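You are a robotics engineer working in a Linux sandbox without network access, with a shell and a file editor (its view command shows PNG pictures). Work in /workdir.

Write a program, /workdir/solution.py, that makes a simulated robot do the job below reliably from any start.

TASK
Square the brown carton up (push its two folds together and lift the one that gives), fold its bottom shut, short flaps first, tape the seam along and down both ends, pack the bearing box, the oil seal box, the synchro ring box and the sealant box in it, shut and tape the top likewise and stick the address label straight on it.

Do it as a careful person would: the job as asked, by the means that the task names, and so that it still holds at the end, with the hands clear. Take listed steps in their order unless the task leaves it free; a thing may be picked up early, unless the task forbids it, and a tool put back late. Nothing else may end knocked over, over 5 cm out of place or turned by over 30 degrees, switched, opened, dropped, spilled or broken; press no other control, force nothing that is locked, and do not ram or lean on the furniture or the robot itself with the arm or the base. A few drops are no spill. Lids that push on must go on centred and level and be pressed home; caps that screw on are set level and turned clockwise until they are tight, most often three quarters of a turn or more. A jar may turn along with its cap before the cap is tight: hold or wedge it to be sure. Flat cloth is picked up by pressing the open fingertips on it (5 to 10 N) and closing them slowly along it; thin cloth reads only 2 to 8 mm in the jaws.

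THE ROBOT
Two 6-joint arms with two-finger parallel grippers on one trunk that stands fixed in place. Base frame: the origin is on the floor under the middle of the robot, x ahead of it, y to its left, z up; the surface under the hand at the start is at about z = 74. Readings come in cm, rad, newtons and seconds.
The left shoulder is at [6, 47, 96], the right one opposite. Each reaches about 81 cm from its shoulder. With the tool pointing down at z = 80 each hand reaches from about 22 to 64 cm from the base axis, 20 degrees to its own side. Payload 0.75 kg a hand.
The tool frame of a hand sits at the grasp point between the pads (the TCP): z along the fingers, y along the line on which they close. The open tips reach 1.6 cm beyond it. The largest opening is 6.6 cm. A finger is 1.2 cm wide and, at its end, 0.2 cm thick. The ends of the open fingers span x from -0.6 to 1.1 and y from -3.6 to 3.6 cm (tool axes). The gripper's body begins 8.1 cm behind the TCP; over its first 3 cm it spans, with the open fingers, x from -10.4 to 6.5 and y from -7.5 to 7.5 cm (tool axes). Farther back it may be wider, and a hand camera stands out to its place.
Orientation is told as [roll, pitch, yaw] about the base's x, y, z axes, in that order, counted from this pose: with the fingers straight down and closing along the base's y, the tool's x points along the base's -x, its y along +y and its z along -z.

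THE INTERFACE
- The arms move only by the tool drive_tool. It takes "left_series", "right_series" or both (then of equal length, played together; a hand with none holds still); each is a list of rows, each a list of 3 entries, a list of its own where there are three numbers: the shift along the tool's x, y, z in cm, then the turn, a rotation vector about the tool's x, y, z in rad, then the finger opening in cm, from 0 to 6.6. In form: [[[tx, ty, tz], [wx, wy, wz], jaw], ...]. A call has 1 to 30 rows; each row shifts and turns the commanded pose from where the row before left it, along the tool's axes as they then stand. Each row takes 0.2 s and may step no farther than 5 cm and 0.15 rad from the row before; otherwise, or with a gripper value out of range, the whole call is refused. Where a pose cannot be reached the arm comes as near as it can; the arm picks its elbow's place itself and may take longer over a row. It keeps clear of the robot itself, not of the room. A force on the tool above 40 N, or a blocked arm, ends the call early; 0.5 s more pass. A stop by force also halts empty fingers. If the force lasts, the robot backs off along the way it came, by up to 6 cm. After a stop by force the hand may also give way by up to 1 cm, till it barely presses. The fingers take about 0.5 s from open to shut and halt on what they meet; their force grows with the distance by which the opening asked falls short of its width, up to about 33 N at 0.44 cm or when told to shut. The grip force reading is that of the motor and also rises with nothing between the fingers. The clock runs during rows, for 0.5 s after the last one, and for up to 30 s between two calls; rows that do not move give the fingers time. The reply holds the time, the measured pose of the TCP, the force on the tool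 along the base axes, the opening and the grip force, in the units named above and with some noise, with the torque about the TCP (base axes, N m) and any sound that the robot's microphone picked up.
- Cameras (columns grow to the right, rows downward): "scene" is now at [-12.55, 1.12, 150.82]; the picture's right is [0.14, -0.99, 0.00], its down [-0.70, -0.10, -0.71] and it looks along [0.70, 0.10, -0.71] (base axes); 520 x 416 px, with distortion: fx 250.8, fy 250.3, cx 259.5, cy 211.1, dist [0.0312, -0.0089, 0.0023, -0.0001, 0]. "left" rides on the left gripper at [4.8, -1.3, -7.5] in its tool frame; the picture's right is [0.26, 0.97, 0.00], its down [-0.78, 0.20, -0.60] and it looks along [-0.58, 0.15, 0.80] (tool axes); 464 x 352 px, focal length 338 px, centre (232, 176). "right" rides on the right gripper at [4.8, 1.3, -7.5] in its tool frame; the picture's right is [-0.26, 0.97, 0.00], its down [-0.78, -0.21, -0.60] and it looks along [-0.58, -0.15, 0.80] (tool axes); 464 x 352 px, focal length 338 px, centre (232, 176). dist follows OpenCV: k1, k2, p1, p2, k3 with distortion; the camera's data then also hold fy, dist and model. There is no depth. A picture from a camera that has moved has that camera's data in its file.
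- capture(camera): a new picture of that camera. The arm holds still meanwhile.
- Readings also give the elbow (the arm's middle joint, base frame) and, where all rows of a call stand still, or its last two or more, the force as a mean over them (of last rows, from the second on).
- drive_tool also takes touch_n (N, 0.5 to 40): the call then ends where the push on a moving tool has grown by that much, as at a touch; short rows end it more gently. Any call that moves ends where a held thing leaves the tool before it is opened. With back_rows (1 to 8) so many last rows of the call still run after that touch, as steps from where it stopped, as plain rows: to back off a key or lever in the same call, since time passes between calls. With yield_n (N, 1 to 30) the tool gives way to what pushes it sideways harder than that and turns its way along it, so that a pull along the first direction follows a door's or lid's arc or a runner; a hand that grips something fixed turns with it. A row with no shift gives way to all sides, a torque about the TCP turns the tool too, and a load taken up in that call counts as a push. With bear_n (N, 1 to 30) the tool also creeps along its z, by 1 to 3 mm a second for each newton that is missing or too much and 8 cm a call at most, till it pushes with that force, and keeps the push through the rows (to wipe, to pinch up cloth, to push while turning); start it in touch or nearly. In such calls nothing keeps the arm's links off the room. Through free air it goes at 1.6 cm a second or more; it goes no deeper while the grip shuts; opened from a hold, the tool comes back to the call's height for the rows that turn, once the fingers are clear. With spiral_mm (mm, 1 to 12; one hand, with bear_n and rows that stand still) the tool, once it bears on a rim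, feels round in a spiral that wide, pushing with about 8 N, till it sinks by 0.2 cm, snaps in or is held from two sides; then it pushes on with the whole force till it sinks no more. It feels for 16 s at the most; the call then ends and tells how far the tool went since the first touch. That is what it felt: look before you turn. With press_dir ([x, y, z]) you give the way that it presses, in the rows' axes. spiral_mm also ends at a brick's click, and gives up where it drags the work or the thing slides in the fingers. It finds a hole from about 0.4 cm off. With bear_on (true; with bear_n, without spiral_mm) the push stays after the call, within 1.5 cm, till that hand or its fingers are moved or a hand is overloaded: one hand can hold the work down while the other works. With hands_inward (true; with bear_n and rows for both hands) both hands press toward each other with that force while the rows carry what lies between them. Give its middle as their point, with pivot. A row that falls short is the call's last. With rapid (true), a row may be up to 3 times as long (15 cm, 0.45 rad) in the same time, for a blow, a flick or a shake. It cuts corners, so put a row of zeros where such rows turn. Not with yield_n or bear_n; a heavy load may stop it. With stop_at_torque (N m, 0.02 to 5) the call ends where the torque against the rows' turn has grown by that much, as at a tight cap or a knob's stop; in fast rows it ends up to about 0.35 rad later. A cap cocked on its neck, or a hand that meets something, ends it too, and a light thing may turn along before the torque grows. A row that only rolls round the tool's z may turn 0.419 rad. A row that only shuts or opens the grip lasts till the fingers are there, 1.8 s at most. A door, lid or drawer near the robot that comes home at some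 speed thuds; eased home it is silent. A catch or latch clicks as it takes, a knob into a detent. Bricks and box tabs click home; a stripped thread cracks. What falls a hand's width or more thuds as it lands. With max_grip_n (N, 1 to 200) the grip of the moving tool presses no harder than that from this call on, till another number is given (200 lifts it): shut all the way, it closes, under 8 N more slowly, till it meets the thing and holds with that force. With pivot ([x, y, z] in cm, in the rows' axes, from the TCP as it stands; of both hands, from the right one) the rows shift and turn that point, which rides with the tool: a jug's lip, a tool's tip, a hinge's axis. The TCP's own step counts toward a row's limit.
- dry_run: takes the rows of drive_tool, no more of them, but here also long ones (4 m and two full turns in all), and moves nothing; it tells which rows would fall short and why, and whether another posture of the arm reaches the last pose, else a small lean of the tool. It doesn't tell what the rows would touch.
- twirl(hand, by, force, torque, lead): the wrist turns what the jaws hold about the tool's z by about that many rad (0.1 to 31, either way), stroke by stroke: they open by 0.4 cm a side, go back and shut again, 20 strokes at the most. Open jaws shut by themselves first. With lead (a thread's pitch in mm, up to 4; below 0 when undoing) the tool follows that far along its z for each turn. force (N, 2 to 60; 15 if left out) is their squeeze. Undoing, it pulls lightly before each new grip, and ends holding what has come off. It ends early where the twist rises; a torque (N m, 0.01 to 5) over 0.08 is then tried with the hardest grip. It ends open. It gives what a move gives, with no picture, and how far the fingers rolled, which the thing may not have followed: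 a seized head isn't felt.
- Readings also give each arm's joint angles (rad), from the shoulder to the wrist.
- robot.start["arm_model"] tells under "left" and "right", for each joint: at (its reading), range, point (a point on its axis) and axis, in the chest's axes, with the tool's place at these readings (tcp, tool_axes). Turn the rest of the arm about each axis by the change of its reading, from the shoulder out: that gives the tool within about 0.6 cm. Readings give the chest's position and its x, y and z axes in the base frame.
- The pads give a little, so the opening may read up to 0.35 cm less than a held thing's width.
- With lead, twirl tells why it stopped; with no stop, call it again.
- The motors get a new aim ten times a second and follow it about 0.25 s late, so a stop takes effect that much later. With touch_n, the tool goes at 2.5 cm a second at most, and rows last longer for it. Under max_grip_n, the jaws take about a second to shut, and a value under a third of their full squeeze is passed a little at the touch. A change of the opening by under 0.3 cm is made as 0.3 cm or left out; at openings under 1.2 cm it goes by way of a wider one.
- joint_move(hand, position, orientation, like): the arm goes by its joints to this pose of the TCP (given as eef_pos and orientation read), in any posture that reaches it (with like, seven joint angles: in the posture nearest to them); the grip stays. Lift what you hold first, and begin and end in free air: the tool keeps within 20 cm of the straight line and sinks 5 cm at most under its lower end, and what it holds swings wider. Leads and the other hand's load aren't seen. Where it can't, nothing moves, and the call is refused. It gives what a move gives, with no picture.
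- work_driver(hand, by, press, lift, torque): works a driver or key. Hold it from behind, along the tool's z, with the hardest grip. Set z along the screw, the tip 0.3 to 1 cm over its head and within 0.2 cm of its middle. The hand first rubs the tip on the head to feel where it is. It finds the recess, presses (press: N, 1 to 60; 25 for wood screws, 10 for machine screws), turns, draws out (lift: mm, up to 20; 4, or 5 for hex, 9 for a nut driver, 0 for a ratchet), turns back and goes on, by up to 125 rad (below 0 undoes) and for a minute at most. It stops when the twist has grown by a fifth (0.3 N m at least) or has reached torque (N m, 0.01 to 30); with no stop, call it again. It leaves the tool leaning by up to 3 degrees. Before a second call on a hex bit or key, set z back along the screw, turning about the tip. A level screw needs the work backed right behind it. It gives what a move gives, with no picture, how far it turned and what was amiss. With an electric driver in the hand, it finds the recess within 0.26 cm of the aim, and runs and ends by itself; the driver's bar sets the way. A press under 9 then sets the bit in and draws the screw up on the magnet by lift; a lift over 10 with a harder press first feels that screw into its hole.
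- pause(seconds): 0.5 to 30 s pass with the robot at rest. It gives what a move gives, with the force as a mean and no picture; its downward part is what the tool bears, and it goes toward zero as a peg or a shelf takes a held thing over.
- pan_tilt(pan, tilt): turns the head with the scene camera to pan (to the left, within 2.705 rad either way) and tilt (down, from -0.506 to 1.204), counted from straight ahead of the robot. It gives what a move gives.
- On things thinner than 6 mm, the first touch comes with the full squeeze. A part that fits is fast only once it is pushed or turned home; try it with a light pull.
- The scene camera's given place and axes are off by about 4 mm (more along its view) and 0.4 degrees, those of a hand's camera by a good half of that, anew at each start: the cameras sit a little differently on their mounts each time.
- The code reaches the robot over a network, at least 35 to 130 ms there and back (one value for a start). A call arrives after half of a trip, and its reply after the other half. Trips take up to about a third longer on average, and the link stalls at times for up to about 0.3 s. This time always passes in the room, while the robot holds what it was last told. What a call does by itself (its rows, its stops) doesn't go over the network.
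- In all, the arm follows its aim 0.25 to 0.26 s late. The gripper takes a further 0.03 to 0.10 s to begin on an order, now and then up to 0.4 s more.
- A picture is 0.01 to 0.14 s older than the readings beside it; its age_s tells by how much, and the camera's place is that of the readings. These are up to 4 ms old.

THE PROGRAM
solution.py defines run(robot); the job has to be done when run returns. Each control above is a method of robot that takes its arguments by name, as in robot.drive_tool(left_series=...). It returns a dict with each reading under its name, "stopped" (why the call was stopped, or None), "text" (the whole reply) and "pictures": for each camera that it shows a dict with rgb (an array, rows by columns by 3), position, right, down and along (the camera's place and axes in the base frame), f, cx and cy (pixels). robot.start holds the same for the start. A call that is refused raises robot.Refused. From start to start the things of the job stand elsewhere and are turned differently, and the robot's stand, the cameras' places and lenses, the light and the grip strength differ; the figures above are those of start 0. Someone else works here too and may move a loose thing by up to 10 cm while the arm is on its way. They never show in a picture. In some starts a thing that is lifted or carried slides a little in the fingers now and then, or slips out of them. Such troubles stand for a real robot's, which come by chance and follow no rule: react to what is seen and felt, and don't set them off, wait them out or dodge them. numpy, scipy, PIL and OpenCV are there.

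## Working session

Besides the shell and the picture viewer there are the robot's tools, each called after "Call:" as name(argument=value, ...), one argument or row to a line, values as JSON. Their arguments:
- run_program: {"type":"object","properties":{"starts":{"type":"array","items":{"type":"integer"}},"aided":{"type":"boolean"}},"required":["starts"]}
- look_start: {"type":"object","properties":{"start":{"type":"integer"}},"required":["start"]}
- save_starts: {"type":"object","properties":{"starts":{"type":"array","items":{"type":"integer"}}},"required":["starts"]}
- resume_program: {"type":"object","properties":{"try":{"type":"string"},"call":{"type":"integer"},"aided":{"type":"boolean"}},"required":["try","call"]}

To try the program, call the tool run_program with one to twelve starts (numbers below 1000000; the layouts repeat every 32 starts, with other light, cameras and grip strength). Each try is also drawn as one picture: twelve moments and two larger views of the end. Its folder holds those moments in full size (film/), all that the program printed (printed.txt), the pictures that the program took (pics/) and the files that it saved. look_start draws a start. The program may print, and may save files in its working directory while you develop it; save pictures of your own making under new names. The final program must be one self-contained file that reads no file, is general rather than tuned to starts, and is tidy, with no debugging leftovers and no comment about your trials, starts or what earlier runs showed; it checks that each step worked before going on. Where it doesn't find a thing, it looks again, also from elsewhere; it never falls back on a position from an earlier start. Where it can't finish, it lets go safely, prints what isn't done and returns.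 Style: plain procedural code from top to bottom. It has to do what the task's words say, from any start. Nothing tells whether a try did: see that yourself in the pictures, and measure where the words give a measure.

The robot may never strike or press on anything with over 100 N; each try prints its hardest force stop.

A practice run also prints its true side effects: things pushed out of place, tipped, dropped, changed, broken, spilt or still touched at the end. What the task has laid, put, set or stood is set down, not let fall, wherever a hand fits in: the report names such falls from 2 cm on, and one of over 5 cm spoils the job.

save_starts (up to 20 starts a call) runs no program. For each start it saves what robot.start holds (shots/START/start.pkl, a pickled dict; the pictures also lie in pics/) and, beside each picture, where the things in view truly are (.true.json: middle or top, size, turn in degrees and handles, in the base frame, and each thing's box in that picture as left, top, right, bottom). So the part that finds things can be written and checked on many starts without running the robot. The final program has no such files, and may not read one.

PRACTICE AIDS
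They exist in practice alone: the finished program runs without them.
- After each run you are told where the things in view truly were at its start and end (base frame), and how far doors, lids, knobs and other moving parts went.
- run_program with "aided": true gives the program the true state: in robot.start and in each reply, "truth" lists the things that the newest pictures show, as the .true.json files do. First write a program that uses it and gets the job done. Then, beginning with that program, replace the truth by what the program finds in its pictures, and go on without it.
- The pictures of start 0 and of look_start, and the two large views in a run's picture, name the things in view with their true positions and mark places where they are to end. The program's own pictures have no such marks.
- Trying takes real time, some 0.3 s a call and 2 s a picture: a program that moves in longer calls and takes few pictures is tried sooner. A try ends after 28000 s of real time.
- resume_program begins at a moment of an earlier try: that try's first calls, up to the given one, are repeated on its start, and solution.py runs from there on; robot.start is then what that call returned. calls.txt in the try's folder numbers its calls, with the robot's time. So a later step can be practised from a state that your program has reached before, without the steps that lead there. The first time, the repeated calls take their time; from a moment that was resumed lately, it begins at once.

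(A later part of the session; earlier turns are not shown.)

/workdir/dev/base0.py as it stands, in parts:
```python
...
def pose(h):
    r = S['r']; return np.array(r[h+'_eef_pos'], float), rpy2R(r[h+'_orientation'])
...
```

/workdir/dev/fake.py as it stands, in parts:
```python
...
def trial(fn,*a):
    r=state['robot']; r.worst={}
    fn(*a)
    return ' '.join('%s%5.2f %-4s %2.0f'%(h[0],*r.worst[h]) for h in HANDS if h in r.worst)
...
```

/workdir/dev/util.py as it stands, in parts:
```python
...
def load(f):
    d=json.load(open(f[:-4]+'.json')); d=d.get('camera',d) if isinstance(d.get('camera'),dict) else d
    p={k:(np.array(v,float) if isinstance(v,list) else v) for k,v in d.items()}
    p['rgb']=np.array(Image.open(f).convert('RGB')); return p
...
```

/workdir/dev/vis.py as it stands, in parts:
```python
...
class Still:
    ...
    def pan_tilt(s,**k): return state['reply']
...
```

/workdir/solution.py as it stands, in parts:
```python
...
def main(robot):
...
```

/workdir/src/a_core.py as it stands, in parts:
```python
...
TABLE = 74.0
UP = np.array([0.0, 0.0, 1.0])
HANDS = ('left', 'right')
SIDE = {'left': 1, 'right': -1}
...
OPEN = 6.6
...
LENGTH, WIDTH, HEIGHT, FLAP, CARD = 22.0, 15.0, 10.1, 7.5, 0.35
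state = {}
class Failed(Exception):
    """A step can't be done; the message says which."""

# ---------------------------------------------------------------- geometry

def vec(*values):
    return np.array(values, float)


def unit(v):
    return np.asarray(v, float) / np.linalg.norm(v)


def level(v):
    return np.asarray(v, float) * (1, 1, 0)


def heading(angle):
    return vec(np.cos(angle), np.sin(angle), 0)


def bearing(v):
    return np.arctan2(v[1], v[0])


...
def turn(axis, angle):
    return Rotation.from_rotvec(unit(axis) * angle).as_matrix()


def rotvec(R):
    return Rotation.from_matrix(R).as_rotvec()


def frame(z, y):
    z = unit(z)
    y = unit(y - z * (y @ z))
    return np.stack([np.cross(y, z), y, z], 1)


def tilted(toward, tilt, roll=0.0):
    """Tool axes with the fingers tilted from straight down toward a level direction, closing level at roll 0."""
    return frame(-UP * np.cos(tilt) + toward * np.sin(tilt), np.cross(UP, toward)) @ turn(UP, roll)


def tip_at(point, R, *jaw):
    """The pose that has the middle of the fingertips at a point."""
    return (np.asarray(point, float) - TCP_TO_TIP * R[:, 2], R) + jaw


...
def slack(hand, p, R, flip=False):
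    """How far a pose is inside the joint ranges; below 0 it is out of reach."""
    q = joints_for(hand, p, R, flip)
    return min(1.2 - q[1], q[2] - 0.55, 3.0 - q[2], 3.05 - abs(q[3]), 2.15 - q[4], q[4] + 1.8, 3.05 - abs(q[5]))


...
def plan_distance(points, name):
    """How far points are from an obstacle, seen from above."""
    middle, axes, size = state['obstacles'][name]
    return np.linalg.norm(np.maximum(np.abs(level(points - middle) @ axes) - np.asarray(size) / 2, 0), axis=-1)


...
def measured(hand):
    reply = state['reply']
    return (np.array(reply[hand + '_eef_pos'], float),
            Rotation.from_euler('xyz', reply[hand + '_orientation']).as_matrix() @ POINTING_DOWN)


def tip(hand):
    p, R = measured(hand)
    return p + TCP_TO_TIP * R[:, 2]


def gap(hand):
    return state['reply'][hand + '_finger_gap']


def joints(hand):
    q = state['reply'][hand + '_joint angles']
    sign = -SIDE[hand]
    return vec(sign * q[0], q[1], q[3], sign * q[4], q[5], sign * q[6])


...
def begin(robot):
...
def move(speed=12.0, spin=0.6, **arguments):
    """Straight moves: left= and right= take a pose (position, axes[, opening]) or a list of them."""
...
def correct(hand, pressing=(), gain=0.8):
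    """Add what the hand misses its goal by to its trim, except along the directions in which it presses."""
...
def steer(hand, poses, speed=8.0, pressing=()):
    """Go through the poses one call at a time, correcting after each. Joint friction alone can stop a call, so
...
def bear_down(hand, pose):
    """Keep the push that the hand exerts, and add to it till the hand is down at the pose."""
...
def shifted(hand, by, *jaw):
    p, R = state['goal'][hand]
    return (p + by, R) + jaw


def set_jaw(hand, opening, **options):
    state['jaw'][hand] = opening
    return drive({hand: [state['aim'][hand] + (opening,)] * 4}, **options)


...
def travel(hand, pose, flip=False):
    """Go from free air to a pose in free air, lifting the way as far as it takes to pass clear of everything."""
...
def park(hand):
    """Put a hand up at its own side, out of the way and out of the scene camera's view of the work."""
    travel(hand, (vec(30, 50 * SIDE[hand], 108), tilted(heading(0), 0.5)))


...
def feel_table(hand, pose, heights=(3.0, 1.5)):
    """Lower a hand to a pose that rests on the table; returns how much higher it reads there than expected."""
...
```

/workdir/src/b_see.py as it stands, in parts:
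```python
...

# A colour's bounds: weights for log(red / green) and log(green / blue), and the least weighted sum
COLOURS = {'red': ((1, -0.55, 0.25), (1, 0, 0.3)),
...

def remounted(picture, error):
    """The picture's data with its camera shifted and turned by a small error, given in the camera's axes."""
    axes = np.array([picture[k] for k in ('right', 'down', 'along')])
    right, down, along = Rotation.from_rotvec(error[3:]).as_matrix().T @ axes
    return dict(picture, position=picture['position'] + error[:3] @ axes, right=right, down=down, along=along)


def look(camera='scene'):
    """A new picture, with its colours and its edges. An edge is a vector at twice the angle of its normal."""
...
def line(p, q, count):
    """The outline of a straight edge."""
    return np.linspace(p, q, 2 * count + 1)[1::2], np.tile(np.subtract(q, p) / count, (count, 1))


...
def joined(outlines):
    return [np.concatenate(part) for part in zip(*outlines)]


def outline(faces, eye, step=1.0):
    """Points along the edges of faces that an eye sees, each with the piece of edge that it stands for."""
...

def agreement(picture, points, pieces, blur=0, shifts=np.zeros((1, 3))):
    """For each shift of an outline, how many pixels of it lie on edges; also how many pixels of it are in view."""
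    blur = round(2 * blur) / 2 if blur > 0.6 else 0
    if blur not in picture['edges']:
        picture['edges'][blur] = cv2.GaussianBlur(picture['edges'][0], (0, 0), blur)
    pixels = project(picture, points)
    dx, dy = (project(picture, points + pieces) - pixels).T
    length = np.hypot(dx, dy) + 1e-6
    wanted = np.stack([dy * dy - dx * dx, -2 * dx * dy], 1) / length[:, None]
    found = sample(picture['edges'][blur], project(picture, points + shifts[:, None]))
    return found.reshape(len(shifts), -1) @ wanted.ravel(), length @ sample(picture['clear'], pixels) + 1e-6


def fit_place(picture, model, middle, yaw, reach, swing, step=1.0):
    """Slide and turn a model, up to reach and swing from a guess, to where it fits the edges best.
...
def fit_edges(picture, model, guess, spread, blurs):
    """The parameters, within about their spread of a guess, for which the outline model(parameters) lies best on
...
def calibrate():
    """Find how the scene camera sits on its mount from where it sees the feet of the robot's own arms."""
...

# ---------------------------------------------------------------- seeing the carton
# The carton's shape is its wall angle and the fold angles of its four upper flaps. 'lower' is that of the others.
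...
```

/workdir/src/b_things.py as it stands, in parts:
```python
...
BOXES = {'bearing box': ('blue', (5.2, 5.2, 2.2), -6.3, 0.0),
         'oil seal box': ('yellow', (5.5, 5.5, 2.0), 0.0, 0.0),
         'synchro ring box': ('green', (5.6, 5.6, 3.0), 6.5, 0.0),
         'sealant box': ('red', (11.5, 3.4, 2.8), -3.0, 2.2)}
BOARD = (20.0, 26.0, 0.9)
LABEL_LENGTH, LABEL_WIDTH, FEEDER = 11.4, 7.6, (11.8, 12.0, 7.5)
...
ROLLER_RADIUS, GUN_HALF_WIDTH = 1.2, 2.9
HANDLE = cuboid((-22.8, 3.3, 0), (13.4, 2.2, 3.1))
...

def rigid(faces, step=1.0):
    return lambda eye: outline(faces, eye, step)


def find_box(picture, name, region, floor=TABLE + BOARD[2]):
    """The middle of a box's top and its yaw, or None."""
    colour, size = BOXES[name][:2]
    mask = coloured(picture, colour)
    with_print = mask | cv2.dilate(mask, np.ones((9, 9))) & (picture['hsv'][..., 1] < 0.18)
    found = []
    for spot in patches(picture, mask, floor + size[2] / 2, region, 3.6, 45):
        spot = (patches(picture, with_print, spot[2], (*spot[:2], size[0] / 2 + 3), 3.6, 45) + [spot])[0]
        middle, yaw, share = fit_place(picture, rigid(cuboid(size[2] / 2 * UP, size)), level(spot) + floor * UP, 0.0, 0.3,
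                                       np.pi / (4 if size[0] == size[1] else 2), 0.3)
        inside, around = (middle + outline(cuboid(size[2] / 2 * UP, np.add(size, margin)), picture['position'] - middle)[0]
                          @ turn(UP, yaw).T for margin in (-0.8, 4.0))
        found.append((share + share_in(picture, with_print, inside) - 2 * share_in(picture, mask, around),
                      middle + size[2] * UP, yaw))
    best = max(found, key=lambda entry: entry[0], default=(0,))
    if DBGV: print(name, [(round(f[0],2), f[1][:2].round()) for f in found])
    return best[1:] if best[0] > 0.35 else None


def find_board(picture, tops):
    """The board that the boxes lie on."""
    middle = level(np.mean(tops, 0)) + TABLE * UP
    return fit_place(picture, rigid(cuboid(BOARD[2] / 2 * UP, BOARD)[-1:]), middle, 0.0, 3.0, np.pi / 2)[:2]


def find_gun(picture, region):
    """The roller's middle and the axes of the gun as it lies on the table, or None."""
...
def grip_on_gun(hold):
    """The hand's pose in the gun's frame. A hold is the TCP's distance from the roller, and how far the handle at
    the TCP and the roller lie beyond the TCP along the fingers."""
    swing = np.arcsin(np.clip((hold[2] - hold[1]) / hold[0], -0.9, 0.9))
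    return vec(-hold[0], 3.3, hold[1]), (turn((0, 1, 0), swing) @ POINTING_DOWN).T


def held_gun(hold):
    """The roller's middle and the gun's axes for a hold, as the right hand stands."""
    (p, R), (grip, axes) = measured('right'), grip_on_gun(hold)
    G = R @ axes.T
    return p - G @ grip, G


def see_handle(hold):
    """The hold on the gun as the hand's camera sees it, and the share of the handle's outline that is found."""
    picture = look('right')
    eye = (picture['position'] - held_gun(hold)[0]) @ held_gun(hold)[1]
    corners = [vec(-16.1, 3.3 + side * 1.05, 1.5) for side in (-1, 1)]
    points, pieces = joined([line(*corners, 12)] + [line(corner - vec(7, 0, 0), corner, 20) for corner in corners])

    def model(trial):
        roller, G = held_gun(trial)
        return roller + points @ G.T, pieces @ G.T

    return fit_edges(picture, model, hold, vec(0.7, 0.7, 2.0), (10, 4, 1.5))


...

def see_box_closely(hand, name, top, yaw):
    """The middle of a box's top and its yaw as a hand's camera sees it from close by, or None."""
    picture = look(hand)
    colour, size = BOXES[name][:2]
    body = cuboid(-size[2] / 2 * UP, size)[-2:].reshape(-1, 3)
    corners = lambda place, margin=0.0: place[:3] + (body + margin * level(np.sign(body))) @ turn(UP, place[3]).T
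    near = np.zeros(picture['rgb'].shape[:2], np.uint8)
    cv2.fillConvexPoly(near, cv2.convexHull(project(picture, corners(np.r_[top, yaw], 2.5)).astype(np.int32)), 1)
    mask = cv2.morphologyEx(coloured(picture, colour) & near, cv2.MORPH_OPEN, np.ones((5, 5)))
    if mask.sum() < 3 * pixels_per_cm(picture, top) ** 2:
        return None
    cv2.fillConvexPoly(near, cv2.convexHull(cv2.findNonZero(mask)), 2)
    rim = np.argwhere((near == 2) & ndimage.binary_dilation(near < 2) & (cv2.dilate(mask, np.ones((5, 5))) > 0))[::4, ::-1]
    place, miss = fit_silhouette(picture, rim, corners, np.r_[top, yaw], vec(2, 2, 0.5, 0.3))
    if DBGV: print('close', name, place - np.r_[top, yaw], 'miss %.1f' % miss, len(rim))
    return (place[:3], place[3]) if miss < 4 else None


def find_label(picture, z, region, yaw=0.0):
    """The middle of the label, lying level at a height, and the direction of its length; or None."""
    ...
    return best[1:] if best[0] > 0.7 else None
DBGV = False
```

```bash
cd /workdir; python3 - <<'E'
s=open('src/b_see.py').read()
a=s.index('# ---------------------------------------------------------------- seeing the carton')
s=s[:a]+'''def seek(what, finder, free_hands=HANDS):
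    """Look for a thing with the scene camera; failing that, take the free hands away and look from other sides."""
    for pan in (None, HEAD_PAN + 0.35, HEAD_PAN - 0.35, HEAD_PAN):
        if pan is not None:
            for hand in free_hands:
                park(hand)
            turn_head(pan)
        found = finder(look())
        if found is not None:
            if pan not in (None, HEAD_PAN):
                turn_head(HEAD_PAN)
            return found
    raise Failed('%s is nowhere to be seen' % what)


# ---------------------------------------------------------------- seeing the carton
# state['carton'] tells where and how the carton is expected: the place on the table under its middle, its yaw, its
# attitude and its shape. The shape, in degrees, is the angle between the walls, the fold of each of the four upper
# flaps, and the fold of the lower ones.

FLAP_NAMES = ('right', 'far', 'left', 'near')
STANDING = np.eye(3)
LYING = np.array([[1.0, 0, 0], [0, 0, -1], [0, 1, 0]])
ON_END = np.array([[0.0, 0, -1], [0, 1, 0], [1, 0, 0]])


def carton_faces(carton):
    """The walls and flaps, each wall followed by its two flaps, around the carton's place and along its yaw."""
    a, b = (LENGTH + CARD) * heading(0), WIDTH * heading(np.radians(carton['walls'])) + vec(0, CARD, 0)
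    corners = np.array([-a - b, a - b, a + b, b - a]) / 2
    faces = []
    for i, name in enumerate(FLAP_NAMES):
        p, q = corners[i], corners[(i + 1) % 4]
        along, height = unit(q - p), HEIGHT / 2 - CARD * (i % 2)
        faces.append([p - height * UP, q - height * UP, q + height * UP, p + height * UP])
        for end, angle in ((1, np.radians(carton[name])), (-1, np.radians(carton['lower']))):
            hinge = np.array([p + 0.3 * along, q - 0.3 * along]) + end * (height + CARD / 2 * np.sin(angle)) * UP
            width = FLAP * (end * np.cos(angle) * UP + np.sin(angle) * vec(-along[1], along[0], 0))
            faces.append([hinge[0], hinge[1], hinge[1] + width, hinge[0] + width])
    faces = np.array(faces) @ carton['attitude'].T
    return faces + (0.1 - faces[..., 2].min()) * UP


def fit_carton(picture, carton, ranges, reach, swing):
    """Fit the carton's place and yaw, and those angles of its shape that have ranges to be sought in."""
    def merit(trial):
        faces = trial['place'] + carton_faces(trial) @ turn(UP, trial['yaw']).T
        on_edges, in_view = agreement(picture, *outline(faces, picture['position'], 1.5))
        return on_edges[0] - 0.2 * in_view

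    for step in (1.0, 0.5):
        place, yaw, share = fit_place(picture, rigid(carton_faces(carton), 1.5), carton['place'], carton['yaw'],
                                      reach, swing, step)
        carton = dict(carton, place=place, yaw=yaw, share=share)
        for name, (low, high) in ranges.items():
            angles = np.arange(low, high + 1, 3.0) if step == 1 else np.clip(carton[name] + vec(-3, -1.5, 0, 1.5, 3), low, high)
            carton = max((dict(carton, **{name: angle}) for angle in angles), key=merit)
        reach, swing = 1.0, 0.04
    return carton


def find_carton(picture, ranges, reach=11.0, swing=0.45):
    """The carton as expected, or moved by up to reach and swing; or None."""
    expected = state['carton']
    guesses = [expected]
    if 'walls' in ranges:
        guesses += [dict(expected, walls=angle) for angle in np.arange(ranges['walls'][0] + 2, ranges['walls'][1], 16)
                    if abs(angle - expected['walls']) > 10]
    best = fit_carton(picture, expected, ranges, 2.0, 0.08)
    for guess in guesses:
        if best['share'] > 0.38 and guess is not expected:
            break
        best = max(best, fit_carton(picture, guess, ranges, reach, swing), key=lambda fit: fit['share'] + 0.02 * (fit is best))
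    #D saw(best, ranges)
    return best if best['share'] > 0.27 else None


def note_carton(carton):
    state['carton'] = carton
    corners, Q = carton_faces(carton).reshape(-1, 3), turn(UP, carton['yaw'])
    state['obstacles']['carton'] = (carton['place'] + Q @ (corners.max(0) + corners.min(0)) / 2, Q, np.ptp(corners, axis=0) + 1)


def expect_carton(**changes):
    note_carton(dict(state['carton'], **changes))


def see_carton(free_hands=(), **ranges):
    note_carton(seek('the carton', lambda picture: find_carton(picture, ranges), free_hands))


def confirm_carton():
    """Look once more before touching the carton, as someone may have moved it meanwhile."""
    before = state['carton']
    see_carton()
    if np.linalg.norm(state['carton']['place'] - before['place']) + 10 * abs(state['carton']['yaw'] - before['yaw']) > 1.5:
        raise Again('the carton has been moved')
    note_carton(before)


def carton_pose():
    """The middle of the carton's walls, and the level direction of its yaw."""
    carton = state['carton']
    return carton['place'] + carton_faces(carton)[::3, :, 2].mean() * UP, heading(carton['yaw'])
'''
s=s.replace('''def agreement(''','''def rigid(faces, step=1.0):
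    return lambda eye: outline(faces, eye, step)


def agreement(''')
s=s.replace('''def remounted(''','''def turn_head(pan):
    state['reply'] = state['robot'].pan_tilt(pan=pan, tilt=HEAD_TILT)


def remounted(''')
s=s.replace('''# A colour's bounds''','''HEAD_PAN, HEAD_TILT = -0.1, 0.85
# A colour's bounds''')
open('src/b_see.py','w').write(s)

s=open('src/b_things.py').read()
a=s.index('def rigid('); b=s.index('def find_box(')
s=s[:a]+s[b:]
s=s.replace('    if DBGV: ','    #D if DBGV: ').replace('\nDBGV = False\n','\n')
a=s.index('def see_handle('); b=s.index('def see_box_closely(')
s=s[:a]+'''def fit_hold(picture, points, pieces, hold, spread, blurs):
    """Fit a hold, and the gun's twist between the pads, to a picture of an outline of the gun."""
    p, R = measured('right')

    def model(trial):
        grip, axes = grip_on_gun(trial)
        G = R @ turn(UP, trial[3]) @ axes.T
        return p + (points - grip) @ G.T, pieces @ G.T

    found, share = fit_edges(picture, model, np.r_[hold, 0.0], spread, blurs)
    return found[:3], share


def see_handle(hold):
    """The hold on the gun as the hand's camera sees it, and the share of the handle's outline that is found."""
    corners = [vec(-16.1, 3.3 + side * 1.05, 1.5) for side in (-1, 1)]
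    edges = joined([line(*corners, 12)] + [line(corner - vec(7, 0, 0), corner, 20) for corner in corners])
    return fit_hold(look('right'), *edges, hold, vec(0.7, 0.7, 2.0, 0.04), (10, 4, 1.5))


def see_held_gun(hold):
    """The hold on the gun as the scene camera sees it, edge on, and the share of its outline that is found."""
    picture = look()
    roller, G = held_gun(hold)
    edges = [outline(HANDLE, (picture['position'] - roller) @ G), line((0.8, -0.9, -2.4), (0.8, -0.9, 2.4), 8)]
    for side in (-2.4, 2.4):
        edges += [line((0, -1.2, side), (-6, 1, side), 8), line((-7, 2, side), (-13, 1, side), 8)]
    return max((fit_hold(picture, *joined(edges), hold + vec(0, 0, aside), vec(0.8, 0.8, 1.5, 0.002), (2.5, 1.0))
                for aside in (-2.5, 0, 2.5)), key=lambda fit: fit[1])


'''+s[b:]
s+='''

def see_gun(free_hands=HANDS):
    roller, G = state['gun'] = seek('the tape gun', lambda picture: find_gun(picture, (50, -48, 30)), free_hands)
    state['obstacles']['gun'] = (roller + G @ vec(-14.15, 5.05, 0), G, (30.7, 12.5, 2 * GUN_HALF_WIDTH))


def see_label():
    middle, along = state['label'] = seek('the label', lambda picture: find_label(picture, TABLE + FEEDER[2], (63, 6, 28)))
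    state['obstacles']['feeder'] = (middle + 2.6 * along - FEEDER[2] / 2 * UP, turn(UP, bearing(along)), FEEDER)


def see_box(name, free_hands=HANDS):
    """The middle of a box's top and its yaw, on the board or on the table."""
    def find(picture):
        found = find_box(picture, name, (44, 10, 34))
        if found and 'board' in state['obstacles'] and plan_distance(found[0], 'board') > 1:
            return find_box(picture, name, (*found[0][:2], 10), TABLE)
        return found

    return seek('the ' + name, find, free_hands)


def survey():
    """Take the arms out of view and find everything."""
    for hand in HANDS:
        park(hand)
    turn_head(HEAD_PAN)
    calibrate()
    state['carton'] = dict.fromkeys(FLAP_NAMES + ('lower',), 0.0)
    state['carton'].update(walls=2.0, attitude=LYING, place=vec(43, -22, TABLE), yaw=-1.5)
    note_carton(seek('the carton', lambda picture: find_carton(picture, {}, 20.0, 0.75)))
    see_gun()
    see_label()
    picture = look()
    tops = [(find_box(picture, name, (44, 10, 34)) or see_box(name))[0] for name in BOXES]
    middle, yaw = find_board(picture, tops)
    state['obstacles']['board'] = (middle + 2 * UP, turn(UP, yaw), BOARD[:2] + (4.0,))
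    #D print('gun', state['obstacles']['gun'][0], 'label', state['label'][0], 'board', middle, np.degrees(yaw).round())
'''
open('src/b_things.py','w').write(s)

s=open('src/a_core.py').read()
s=s.replace('''

# ---------------------------------------------------------------- geometry''','''

class Again(Failed):
    """A step has not worked, but may when it is begun anew."""


def need(condition, trouble):
    if not condition:
        raise Again(trouble)


# ---------------------------------------------------------------- geometry''',1)
s=s.replace('''    travel(hand, (vec(30, 50 * SIDE[hand], 108), tilted(heading(0), 0.5)))''','''    place = vec(30, 50 * SIDE[hand], 108)
    if np.linalg.norm(measured(hand)[0] - place) > 5:
        travel(hand, (place, tilted(heading(0), 0.5)))''')
open('src/a_core.py','w').write(s)
E
cat > src/c_open.py <<'E'


# ---------------------------------------------------------------- squaring the carton up
# The tube lies on a long wall. A is the fold at its left end, u points from A along that wall, and the
# short walls stand at the wall angle; the other fold, C, is the upper right corner.

HOOK = 5.0


def tube_pose():
    """A, u and the wall angle."""
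    carton = state['carton']
    u, angle = heading(carton['yaw']), np.radians(carton['walls'])
    return carton['place'] - (LENGTH + WIDTH * np.cos(angle)) / 2 * u, u, angle


def tube_corner(A, u, angle):
    return A + (LENGTH + WIDTH * np.cos(angle)) * u + (CARD + WIDTH * np.sin(angle)) * UP


def expect_tube(A, u, degrees):
    expect_carton(place=level(A + tube_corner(A, u, np.radians(degrees))) / 2 + TABLE * UP, walls=degrees)


def backstop(point, u, tilt=0.33):
    """The left hand, shut, with the front edge of its tips over a point; tilted more where its reach needs that."""
    poses = [tip_at(point - 0.6 * u, tilted(u, tilt + more), 0.0) for more in np.arange(0, 0.3, 0.03)]
    return next((pose for pose in poses if slack('left', *pose[:2]) > 0.03), poses[-1])


def hook(point, u, tilt=0.3, finger=1):
    """The right hand, open along the tube, with its outer (1) or inner (-1) fingertip at a point."""
    R = frame(-UP * np.cos(tilt) - u * np.sin(tilt), -u)
    return tip_at(point + finger * HOOK / 2 * R[:, 1], R, HOOK)


def pry():
    """Push the folds together, with the right fingertip as high as its crease, and lift that fold."""
    A, u, angle = tube_pose()
    C = level(tube_corner(A, u, angle)) + TABLE * UP
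    travel('left', backstop(A - 1.0 * u + 6 * UP, u))
    travel('right', hook(C + 1.7 * u + 6 * UP, u))
    confirm_carton()
    C = C + feel_table('right', hook(C + 1.7 * u, u)) * UP
    A = A - 0.8 * u + (feel_table('left', backstop(A - 1.2 * u, u)) - 0.1) * UP
    #D print('table', A[2], C[2])
    move(4, left=backstop(A, u))
    bias = -0.4
    for height in (0.85, 0.85, 0.85, 1.0, 1.0, 1.0, 0.7, 0.7, 0.7):
        steer('right', [hook(C + 1.2 * u + (height + bias) * UP, u)] * 3, 4)
        move(4, right=hook(C - 2.4 * u + (height + bias) * UP, u))
        miss = (measured('right')[0] - hook(C + height * UP, u)[0])[2]
        #D brief('contact h %.2f bias %.2f miss %.2f' % (height, bias, miss), *HANDS)
        if abs(miss) < 0.15:
            for push, lift in ((3.6, 0.5), (4.2, 3.0), (5.2, 4.0)):
                stopped = move(3, left=backstop(A + 0.3 * push * u, u),
                               right=hook(C - push * u + (height + bias + lift) * UP, u))
                #D brief('push %.1f' % push, *HANDS)
                if stopped:
                    break
            see_carton(walls=(2, 26))
            if state['carton']['walls'] > 7:
                return
            move(6, left=backstop(A, u), right=hook(C + 1.2 * u + 3 * UP, u))
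        bias = np.clip(bias - 0.8 * miss, -1.2, 0.5)
    raise Again('the carton does not open')


def raise_tube():
    """Swing the walls past upright, the left hand backing fold A and shoving the tube clear of the board."""
    A, u, _ = tube_pose()
    shove = max(s for s in np.arange(0, 13.0)
                if s == 0 or slack('left', *tip_at(A + (s + 2.4) * u, tilted(u, 0.45))) > 0.03)
    #D print('shove', shove)
    for degrees, squeeze, share in ((25, 4.5, 0), (40, 3, 0), (50, 1.5, 0.3), (55, 1, 0.7), (62, 0.5, 1), (76, 0.5, 1),
                                    (90, 0.5, 1), (100, 0.5, 1)):
        angle, fold = np.radians(degrees), A + shove * share * u
        high = np.clip((degrees - 40) / 15, 0, 1)
        on_wall = fold + 2.5 * high * (np.cos(angle) * u + np.sin(angle) * UP) + 0.6 * u
        move(6, left=backstop(on_wall, u, np.interp(degrees, (40, 55, 76), (0.33, 0.55, 0.85))),
             right=hook(tube_corner(fold, u, angle) - squeeze * u - 0.4 * UP, u))
        correct('right', [u], 0.5)
        correct('left', [] if high else [UP], 0.5)
        #D brief('raise %.0f' % degrees, *HANDS)
    expect_tube(A + shove * u, u, 110)
    see_carton(walls=(20, 135))
    need(state['carton']['walls'] > 90, 'the carton does not rise')


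def crease_tube():
    """Press the tube over to its stop, so that it springs back square."""
    A, u, angle = tube_pose()
    on_top = lambda a, depth, tilt=0.1: hook(tube_corner(A, u, a) - (HOOK + 0.3) * u + (CARD - depth) * UP, u, tilt, -1)
    move(4, right=on_top(angle + 0.1, 0.8, 0.2))
    #D brief('pressed', *HANDS)
    move(8, left=[shifted('left', up * UP - back * u) for up, back in ((3.5, 4), (15, 16), (24, 24))])
    move(6, right=[on_top(a, 0.8) for a in np.linspace(angle + 0.1, np.radians(142), 5)[1:]])
    #D brief('over', *HANDS)
    move(6, right=[on_top(a, d) for a, d in zip(np.radians([130, 120, 110, 100, 92]), (0.8, 0.6, 0.3, 0, -0.5))])
    move(8, right=shifted('right', 7 * UP))
    #D brief('free')
    expect_tube(A + 3 * u, u, 86)


def square_up():
    see_carton(HANDS, walls=(2, 110))
    need(state['carton']['walls'] < 12, 'the carton stands askew')
    pry()
    raise_tube()
    crease_tube()
    see_carton(HANDS, walls=(20, 110))
    need(state['carton']['walls'] > 70, 'the carton springs back')
E
cat > src/d_flaps.py <<'E'


# ---------------------------------------------------------------- standing the carton up and turning it over
# A standing carton is given by its middle and by f, the level direction of its length, away from the robot.

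WORK_YAW = 0.06


def free_place(y=-11.0):
    """The place nearest to a wanted y where the carton stands clear of the board, the feeder and the tape gun."""
    places = np.array([(42.0, y + d, TABLE) for d in sorted(np.arange(-20, 20, 0.5), key=abs)])
    rim = np.array([(x, y, 0) for x in np.arange(-12, 13, 2) for y in (-8, 0, 8)] + [(x, y, 0) for x in (16, 20) for y in (-3, 3)])
    room = np.min([plan_distance(places[:, None] + rim, name).min(1) for name in ('board', 'gun', 'feeder')], 0)
    return places[np.minimum(room, 2.5).argmax()]


def pinch_flap(pose, approach, opening=5.0):
    """Come up to a flap's edge with the right hand and take hold of it."""
    p, R = pose
    travel('right', (p + approach, R, opening))
    confirm_carton()
    steer('right', [(p + 0.7 * approach, R), pose])
    set_jaw('right', 0)
    #D rep('pinch', 'right')


def lower_carton():
    """Let the carton, which hangs in the right hand about 1.5 cm over the table, down till it stands, and let go."""
    correct('right')
    p, R = state['goal']['right']
    feel_table('right', (p - 1.5 * UP, R), (0.8,))
    #D brief('down', 'right')
    set_jaw('right', 4.0)
    move(right=shifted('right', 7 * UP))


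def stand_up():
    """Take the square tube by its upper bottom flap and stand it on its top flaps at the work place."""
    see_carton(HANDS, walls=(60, 110))
    A, u, angle = tube_pose()
    v, tilt = np.cross(UP, u), 1.3
    reach = HEIGHT / 2 + FLAP
    grip = (WIDTH * np.sin(angle) + 1.5 * CARD) * UP + WIDTH * np.cos(angle) * u - (2 * reach - 1.9) * v
    edge = A + LENGTH / 2 * u + reach * v
    R = tilted(v, tilt, -np.pi / 2)
    pinch_flap((edge + grip, R), -6.5 * R[:, 2])
    place, route = free_place(), []
    for share in np.linspace(0, 1, 7)[1:]:
        pivot = edge + share * (place - (WIDTH / 2 + CARD) * v - edge) + 1.5 * min(1, 2 * share) * UP
        route.append((pivot + turn(-u, share * np.pi / 2) @ grip, tilted(v, tilt * (1 - share), -np.pi / 2)))
    p, R = route[-1]
    for angle in np.linspace(0, WORK_YAW - np.pi / 2 - bearing(v), 5)[1:]:
        route.append((place + turn(UP, angle) @ (p - place), turn(UP, angle) @ R))
    move(10, right=route)
    lower_carton()
    expect_carton(attitude=STANDING, place=place, yaw=WORK_YAW, walls=90)
    see_carton(HANDS, walls=(72, 108))


def clamping(hand, middle, f, out, ahead, up, roll):
    """An open hand, level, with its fingertips so far out from a long wall of the standing carton."""
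    toward = -SIDE[hand] * np.cross(UP, f)
    R = frame(toward, np.cross(UP, toward)) @ turn(UP, -SIDE[hand] * np.radians(roll)) @ turn((0, 1, 0), 0.07)
    return tip_at(middle + (1.3 + up) * UP + (ahead - 3.3) * f - (WIDTH / 2 + CARD + out) * toward, R, OPEN)


def tip_on_end():
    """Lift the carton between both hands and set it on its far end, with the open top toward the robot."""
    def both(speed, *place):
        move(speed, **{hand: clamping(hand, middle, f, *place) for hand in HANDS})
        for hand in HANDS:
            correct(hand, [np.cross(UP, f)], 0.7)
        #D brief(str(place), *HANDS)

    see_carton(HANDS)
    middle, f = carton_pose()
    ahead = np.clip(49.5 - middle[0], 5, 10)
    for hand in HANDS:
        travel(hand, clamping(hand, middle, f, 4, 0, 6, 0))
    confirm_carton()
    both(10, 3, 0, 0, 0)
    both(10, 0.3, 0, 0, 0)
    state['trim']['left'][:3] -= 1.5 * f
    state['trim']['right'][:3] -= 0.7 * f
    both(5, -3, 0, 0, 0)
    for place in ((0, 4, 0), (0, 8, 0), (ahead / 2, 8, 45), (ahead, 6, 90)):
        both(8, -3, *place)
    for up in (2, -0.3, -1.0):
        both(5, -3, ahead, up, 90)
    for hand in HANDS:
        state['trim'][hand] *= 0.5
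    both(5, 0, ahead, 0, 90)
    both(8, 4, ahead, 1.5, 90)
    both(12, 4, ahead, 16, 90)
    expect_carton(attitude=ON_END, place=state['carton']['place'] + (ahead - 4) * f, lower=90, **dict.fromkeys(FLAP_NAMES, 0))
    see_carton(HANDS)


def set_upright():
    """Take the carton, which stands on its end, by its right flap and roll it on to its bottom."""
    see_carton(HANDS)
    middle, f = carton_pose()
    n, place = np.cross(UP, f), free_place(-21)
    R = tilted(f, 1.22)
    grip = middle - (HEIGHT / 2 + FLAP - 1.9) * f - (WIDTH + CARD) / 2 * n
    pinch_flap((grip, R), -7 * R[:, 2])
    edge = level(middle) + (HEIGHT / 2 + CARD) * f + TABLE * UP
    route = []
    for share in np.linspace(0, 1, 7)[1:]:
        Q = turn(UP, -share * bearing(f)) @ turn(n, share * np.pi / 2)
        pivot = edge + share * (place - (LENGTH / 2 + CARD) * heading(0) - edge) + 1.5 * min(1, 3 * share) * UP
        route.append((pivot + Q @ (grip - edge), Q @ R))
    move(10, right=route)
    lower_carton()
    expect_carton(attitude=STANDING, place=place, yaw=0.0)
    see_carton(HANDS)


def slide_to_work_place():
    """Take the open carton by its right flap and slide it to where both hands reach it well."""
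    see_carton(HANDS, left=(-40, 10), right=(-40, 10))
    middle, f = carton_pose()
    place, R = free_place(), tilted(f, 0.0)
    upright = -(WIDTH + CARD) / 2 * np.cross(UP, f) + (HEIGHT / 2 + FLAP - 3.0) * UP
    pinch_flap((middle + upright + 5 * np.sin(np.radians(state['carton']['right'])) * np.cross(UP, f), R), 8 * UP, OPEN)
    Q = turn(UP, WORK_YAW - bearing(f))
    steer('right', [(level(place) + middle[2] * UP + Q @ upright, Q @ R)] * 2, 6)
    set_jaw('right', 4.0)
    move(right=shifted('right', 8 * UP))
    expect_carton(place=place, yaw=WORK_YAW)
    see_carton(HANDS, left=(-40, 10), right=(-40, 10))
    need(np.linalg.norm(state['carton']['place'] - place) < 2.5 and abs(state['carton']['yaw'] - WORK_YAW) < 0.09,
         'the carton has not come to the work place')


# ---------------------------------------------------------------- folding the flaps

def on_long_flap(hand, middle, f, degrees, press, along, lead=2.2, radius=FLAP):
    """Shut fingers lying over a long flap's edge (or, with no lead, on its face) at a fold angle."""
    out, angle = SIDE[hand] * np.cross(UP, f), np.radians(degrees)
    R = tilted(-out, 1.1)
    edge = (middle + along * f + (WIDTH / 2 - radius * np.sin(angle) + CARD * np.cos(angle)) * out
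            + (HEIGHT / 2 + radius * np.cos(angle) + CARD * np.sin(angle) - press) * UP)
    return tip_at(edge + lead * (R[:, 2] - 0.3 * R[:, 0]) - 0.6 * R[:, 0], R, 0.0)


def crease_short_flap(name):
    """Push a short flap far in, so that it springs back only part of the way; the left hand pins the carton."""
    middle, f = carton_pose()
    end = 1 if name == 'far' else -1
    pin = lambda press: on_long_flap('left', middle, f, state['carton']['left'], press, -6.5 * end, 1.6)
    hinge = middle + end * LENGTH / 2 * f + (HEIGHT / 2 - CARD) * UP
    R = tilted(end * f, 0.45, end * np.pi / 2)
    at = lambda inward, up: tip_at(hinge - end * inward * f + up * UP, R, 0.0)
    travel('left', pin(-4.5))
    travel('right', at(-2, 12))
    confirm_carton()
    steer('left', [pin(-2.5), pin(-1.2)])
    move(5, left=pin(1.8))
    steer('right', [at(-2, 10), at(-2, 8.5)], 12)
    move(8, right=[at(*p) for p in ((-1.8, 6.6), (0, 6), (1.5, 5.0), (3, 3.6), (4.1, 1.6), (4.4, 0), (4.2, -1.8), (3.8, -3.8))])
    #D brief('deep', *HANDS)
    move(right=at(4.3, 13))
    move(left=pin(-4.5))
    expect_carton(**{name: 60})


def tuck_short_flaps():
    """Hold both short flaps down with the open right hand while the left folds its long flap over them."""
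    middle, f = carton_pose()
    start = state['carton']['left']
    R = tilted(f, 0.62, np.pi / 2)
    top = middle + HEIGHT / 2 * UP
    holding = lambda up, far: tip_at(top + far * f - 3 * np.cross(UP, f) + up * UP - 3.45 * R[:, 1], R, OPEN)
    left = lambda degrees, press: on_long_flap('left', middle, f, degrees, press, 6.5, 1.6 + degrees / 150)
    travel('left', left(start, -4.5))
    travel('right', holding(12, 5.7))
    confirm_carton()
    steer('left', [left(start, -2.5), left(start, -1.2)])
    move(5, left=left(start, 1.8))
    steer('right', [holding(8, 5.7), holding(5, 5.7)])
    steer('right', [holding(1.5, 5.4), holding(-0.3, 5.2), holding(-0.3, 5.2)], 5)
    #D brief('hold', *HANDS)
    move(5, left=[left(a, 2) for a in np.linspace(start, 50, 5)[1:]])
    #D brief('left', *HANDS)
    move(8, right=holding(16, 5))
    move(5, left=[pose for pose in (left(a, 2) for a in (65, 73, 80, 85, 90)) if slack('left', *pose[:2]) > 0.02] or left(55, 2))
    #D brief('down', *HANDS)
    move(8, left=[left(70, 0), left(55, -2), left(45, -5)])
    expect_carton(left=42, far=87, near=84)


def close_long_flaps():
    """Fold the right long flap, then the left one, whose finger ends holding both."""
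    middle, f = carton_pose()
    start = state['carton']['right']
    left = lambda degrees, press: on_long_flap('left', middle, f, degrees, press, -4, 1.9)
    right = lambda degrees, press, *face: on_long_flap('right', middle, f, degrees, press, 4, *face)
    travel('right', right(start, -5))
    steer('left', [left(42, -4), left(42, -2)])
    steer('right', [right(start, -3), right(start, -1.5)])
    move(5, left=[left(42, 1), left(50, 2)], right=[right(start, 0), right(start, 1.5)])
    move(5, right=[right(a, 2) for a in np.linspace(start, 90, 7)[1:]])
    #D brief('right', *HANDS)
    move(8, right=[right(70, 0), right(55, -2), right(50, -4.5), right(47, -4, 0, 5.7)])
    move(5, right=[right(a, press, 0, 5.7) for a, press in ((47, 0.5), (60, 1.2), (75, 1.5), (90, 1.5))])
    #D brief('face', *HANDS)
    move(5, left=[left(a, press) for a, press in ((60, 2), (75, 2.5), (90, 4))])
    #D brief('both', *HANDS)
    move(8, right=right(90, -8, 0, 5))
    bear_down('left', left(90, -0.3))
    #D brief('held', 'left')
    expect_carton(left=88, right=88, far=90, near=90)


def fold_flaps():
    """Shut the upper flaps, the short ones first; the left hand stays on the long ones."""
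    ranges = {'left': (-40, 60), 'right': (-40, 60), 'far': (-15, 90), 'near': (-15, 90)}
    see_carton(HANDS, **ranges)
    if state['carton']['left'] < 25:
        for name in ('far', 'near'):
            if state['carton'][name] < 45:
                crease_short_flap(name)
                see_carton(HANDS, **ranges)
                need(state['carton'][name] > 45, 'the %s short flap does not stay folded' % name)
        tuck_short_flaps()
        see_carton(HANDS, **ranges)
    need(state['carton']['left'] > 25 and min(state['carton']['far'], state['carton']['near']) > 70,
         'the short flaps do not stay under the long one')
    close_long_flaps()
    see_carton(right=(30, 90))
    need(state['carton']['right'] > 70, 'the long flaps do not stay shut')
    expect_carton(right=88)
E
cat > src/z_dbg.py <<'E'


# ================= development aids
import pickle, copy, glob, os, sys, time, warnings
warnings.simplefilter('ignore')
np.set_printoptions(precision=2, suppress=True, linewidth=190, legacy='1.25')
Rot = Rotation
DBG = {'n': 0, 'log': {}, 'calls': [], 'marks': {}, 'truth': {}}
DBGV = False
FROM = ()
class Proxy:
    def __init__(s, r): s.r = r; s.start = r.start; s.Refused = r.Refused
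    def __getattr__(s, name):
        f = getattr(s.r, name)
        def g(**k):
            try: out = f(**k)
            except s.Refused as e:
                DBG['n'] += 1; print('REFUSED', name, str(e)[:200]); raise
            DBG['n'] += 1
            if out.get('stopped'): print('#%d STOP' % DBG['n'], name, out['stopped'][:110])
            if 'out of reach' in out['text']: print('#%d OUT OF REACH' % DBG['n'], [l[:150] for l in out['text'].split('\n') if 'out of reach' in l])
            snd = [l[:100] for l in out['text'].split('\n') if 'sound' in l]
            if snd: print('#%d' % DBG['n'], snd)
            DBG['calls'].append((DBG['n'], name, copy.deepcopy(state.get('aim')), {a: b for a, b in k.items() if 'series' not in a}, {a: b for a, b in out.items() if a != 'pictures'}))
            if 'truth' in out: DBG['truth'] = {t['name'].replace('brown carton ', ''): t for t in out['truth']}
            if name == 'capture': mark()
            return out
        return g
def mark(tag=''):
    DBG['log'][DBG['n']] = copy.deepcopy({k: ({a: b for a, b in v.items() if a != 'pictures'} if k == 'reply' else v) for k, v in state.items() if k != 'robot'})
    if tag: DBG['marks'][tag] = DBG['n']; print('MARK', tag, 'call', DBG['n'], 't %.0f' % state['reply'].get('clock', 0), 'cpu %.0f' % time.process_time())
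def force(h):
    r = state['reply']; return np.array(r.get(h + '_mean force', r[h + '_contact_force']), float)
def rep(tag, *hands):
    mark()
    for h in hands or HANDS:
        p, R = measured(h); a, Ra = state['goal'][h]
        print('#%d %s %s tip' % (DBG['n'], tag, h[0]), tip(h).round(1), 'miss', (p - a).round(1), np.degrees(rotvec(R @ Ra.T)).round(0), 'trim', state['trim'][h][:3].round(1), 'F', force(h).round(0), 'gap', gap(h), 'q', joints(h).round(1))
def true_carton(T):
    th = None
    for k in ('left wall', 'right wall'):
        if k in T: th = np.radians(T[k]['now'])
    if 'back wall' in T: th = np.radians(180 - T['back wall']['now'])
    if th is None: th = np.pi / 2
    X, Y, Z = np.eye(3); e = vec(np.cos(th), 0, np.sin(th)); ne = vec(-np.sin(th), 0, np.cos(th))
    mid = {'front': (11 * X - .175 * Z, -X, 5.05), 'right': (22 * X + 7.5 * e - .175 * ne, -e, 4.68), 'back': (11 * X + 15 * e + .175 * Z, X, 5.05), 'left': (7.5 * e + .175 * ne, e, 4.68)}
    m, w = [], []
    for n, (c, ax, d) in mid.items():
        for end, sg in (('bottom', -1), ('top', 1)):
            t = T.get('%s %s flap' % (n, end))
            if t: m += [c + sg * d * Y, c + sg * d * Y - sg * 6 * ax]; w += [vec(*t['pivot']), vec(*t['pivot']) + 6 * vec(*t['axis'])]
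        t = T.get(n + ' wall')
        if t: m += [c, c - 6 * Y]; w += [vec(*t['centre']), vec(*t['centre']) + 6 * vec(*t['axis'])]
    assert len(m) > 2
    m, w = np.array(m), np.array(w)
    R = Rot.align_vectors(w - w.mean(0), m - m.mean(0))[0].as_matrix()
    o = w.mean(0) - R @ m.mean(0)
    return o, R, th
def true_line():
    T = DBG['truth']
    try: o, R, th = true_carton(T)
    except Exception as e: return 'no truth'
    c = o + R @ vec(11 + 7.5 * np.cos(th), 0, 7.5 * np.sin(th))
    return 'c %s yaw %.0f up %.0f/%.0f th %.0f ' % (c.round(1), np.degrees(bearing(R[:, 0])), np.degrees(np.arcsin(R[2, 0])), np.degrees(np.arcsin(R[2, 1])), np.degrees(th)) + ' '.join('%s%s%.0f' % (k[0], k.split()[1][0].upper(), t['now']) for k, t in sorted(T.items()) if 'flap' in k and abs(t['now']) > 1.5)
def brief(tag='', *hands):
    mark(); print('#%d' % DBG['n'], tag, true_line(), *['%s %s' % (h[0], tip(h).round(1)) for h in hands])
def saw(c, ranges):
    print('#%d SAW' % DBG['n'], c['place'][:2].round(1), 'yaw %.0f share %.2f' % (np.degrees(c['yaw']), c['share']), *['%s %.0f' % (k, c[k]) for k in ranges], '|', true_line())
def tape_st(tag, top, f):
    T = DBG['truth']; B = np.stack([f, np.cross(UP, f), UP]); p, R = measured('right'); o, Gm = held_gun(state['hold'])
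    true = ''
    if 'red tape gun' in T:
        t = T['red tape gun']; d = vec(*t['centre']) - vec(*t['handles'][0])
        G = Rot.align_vectors([d, Gm[:, 1]], [vec(9.35, 1.7, 0), vec(0, 1, 0)], weights=[1, 10])[0].as_matrix()
        true = (B @ (vec(*t['centre']) + G @ vec(14.15, -5.05, 0) - top)).round(1)
    mark(); print('#%d' % DBG['n'], tag, 'nom', (B @ (o - top)).round(1), 'true', true, 'trim', state['trim']['right'][:3].round(1), 'gap', gap('right'), 'hold', state['hold'].round(1), true_line())
def true_of(name):
    t = DBG['truth'].get(name); return t and (t['centre'], t['yaw'], t.get('tilt'))
real_run = run
def run(robot):
    robot = Proxy(robot)
    out = sys.stdout; sys.stdout = open('out.txt', 'w', buffering=1)
    try:
        if FROM:
            begin(robot)
            d = glob.glob('/workdir/runs/%03d_start%d' % FROM[:2])[0]
            old = pickle.load(open(d + '/log.pkl', 'rb'))
            state.update(old['log'][FROM[2]]); DBG['n'] = FROM[2]
            DBG['log'] = {k: v for k, v in old['log'].items() if k <= FROM[2]}
            if 'left_eef_pos' in robot.start: state['reply'] = robot.start
            main(robot)
        else: real_run(robot)
    except Failed as e: print('FAILED', e)
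    except Exception:
        import traceback; print('CRASH', traceback.format_exc()[-900:])
    finally:
        mark(); pickle.dump(DBG, open('log.pkl', 'wb')); sys.stdout.close(); sys.stdout = out
        print(open('out.txt').read().split('\n')[-2][:200])
E
cat > dev/mk.sh <<'E'
#!/bin/bash
# mk.sh [< body]  -> solution.py (debug build) from src/*.py;  final.sh strips the '#D ' lines
cd /workdir; { cat src/*.py | sed 's/^\( *\)#D /\1/'; [ -t 0 ] || cat; } > solution.py; python3 -m py_compile solution.py && rm -rf __pycache__
E
cat > dev/lib.py <<'E'
import glob,re
for f in sorted(glob.glob('/workdir/src/*.py')): exec(compile(re.sub(r'(?m)^( *)#D ',r'\1',open(f).read()) if globals().get('WITH_D') else open(f).read(),f,'exec'))
E
```

```text
(no output)
```

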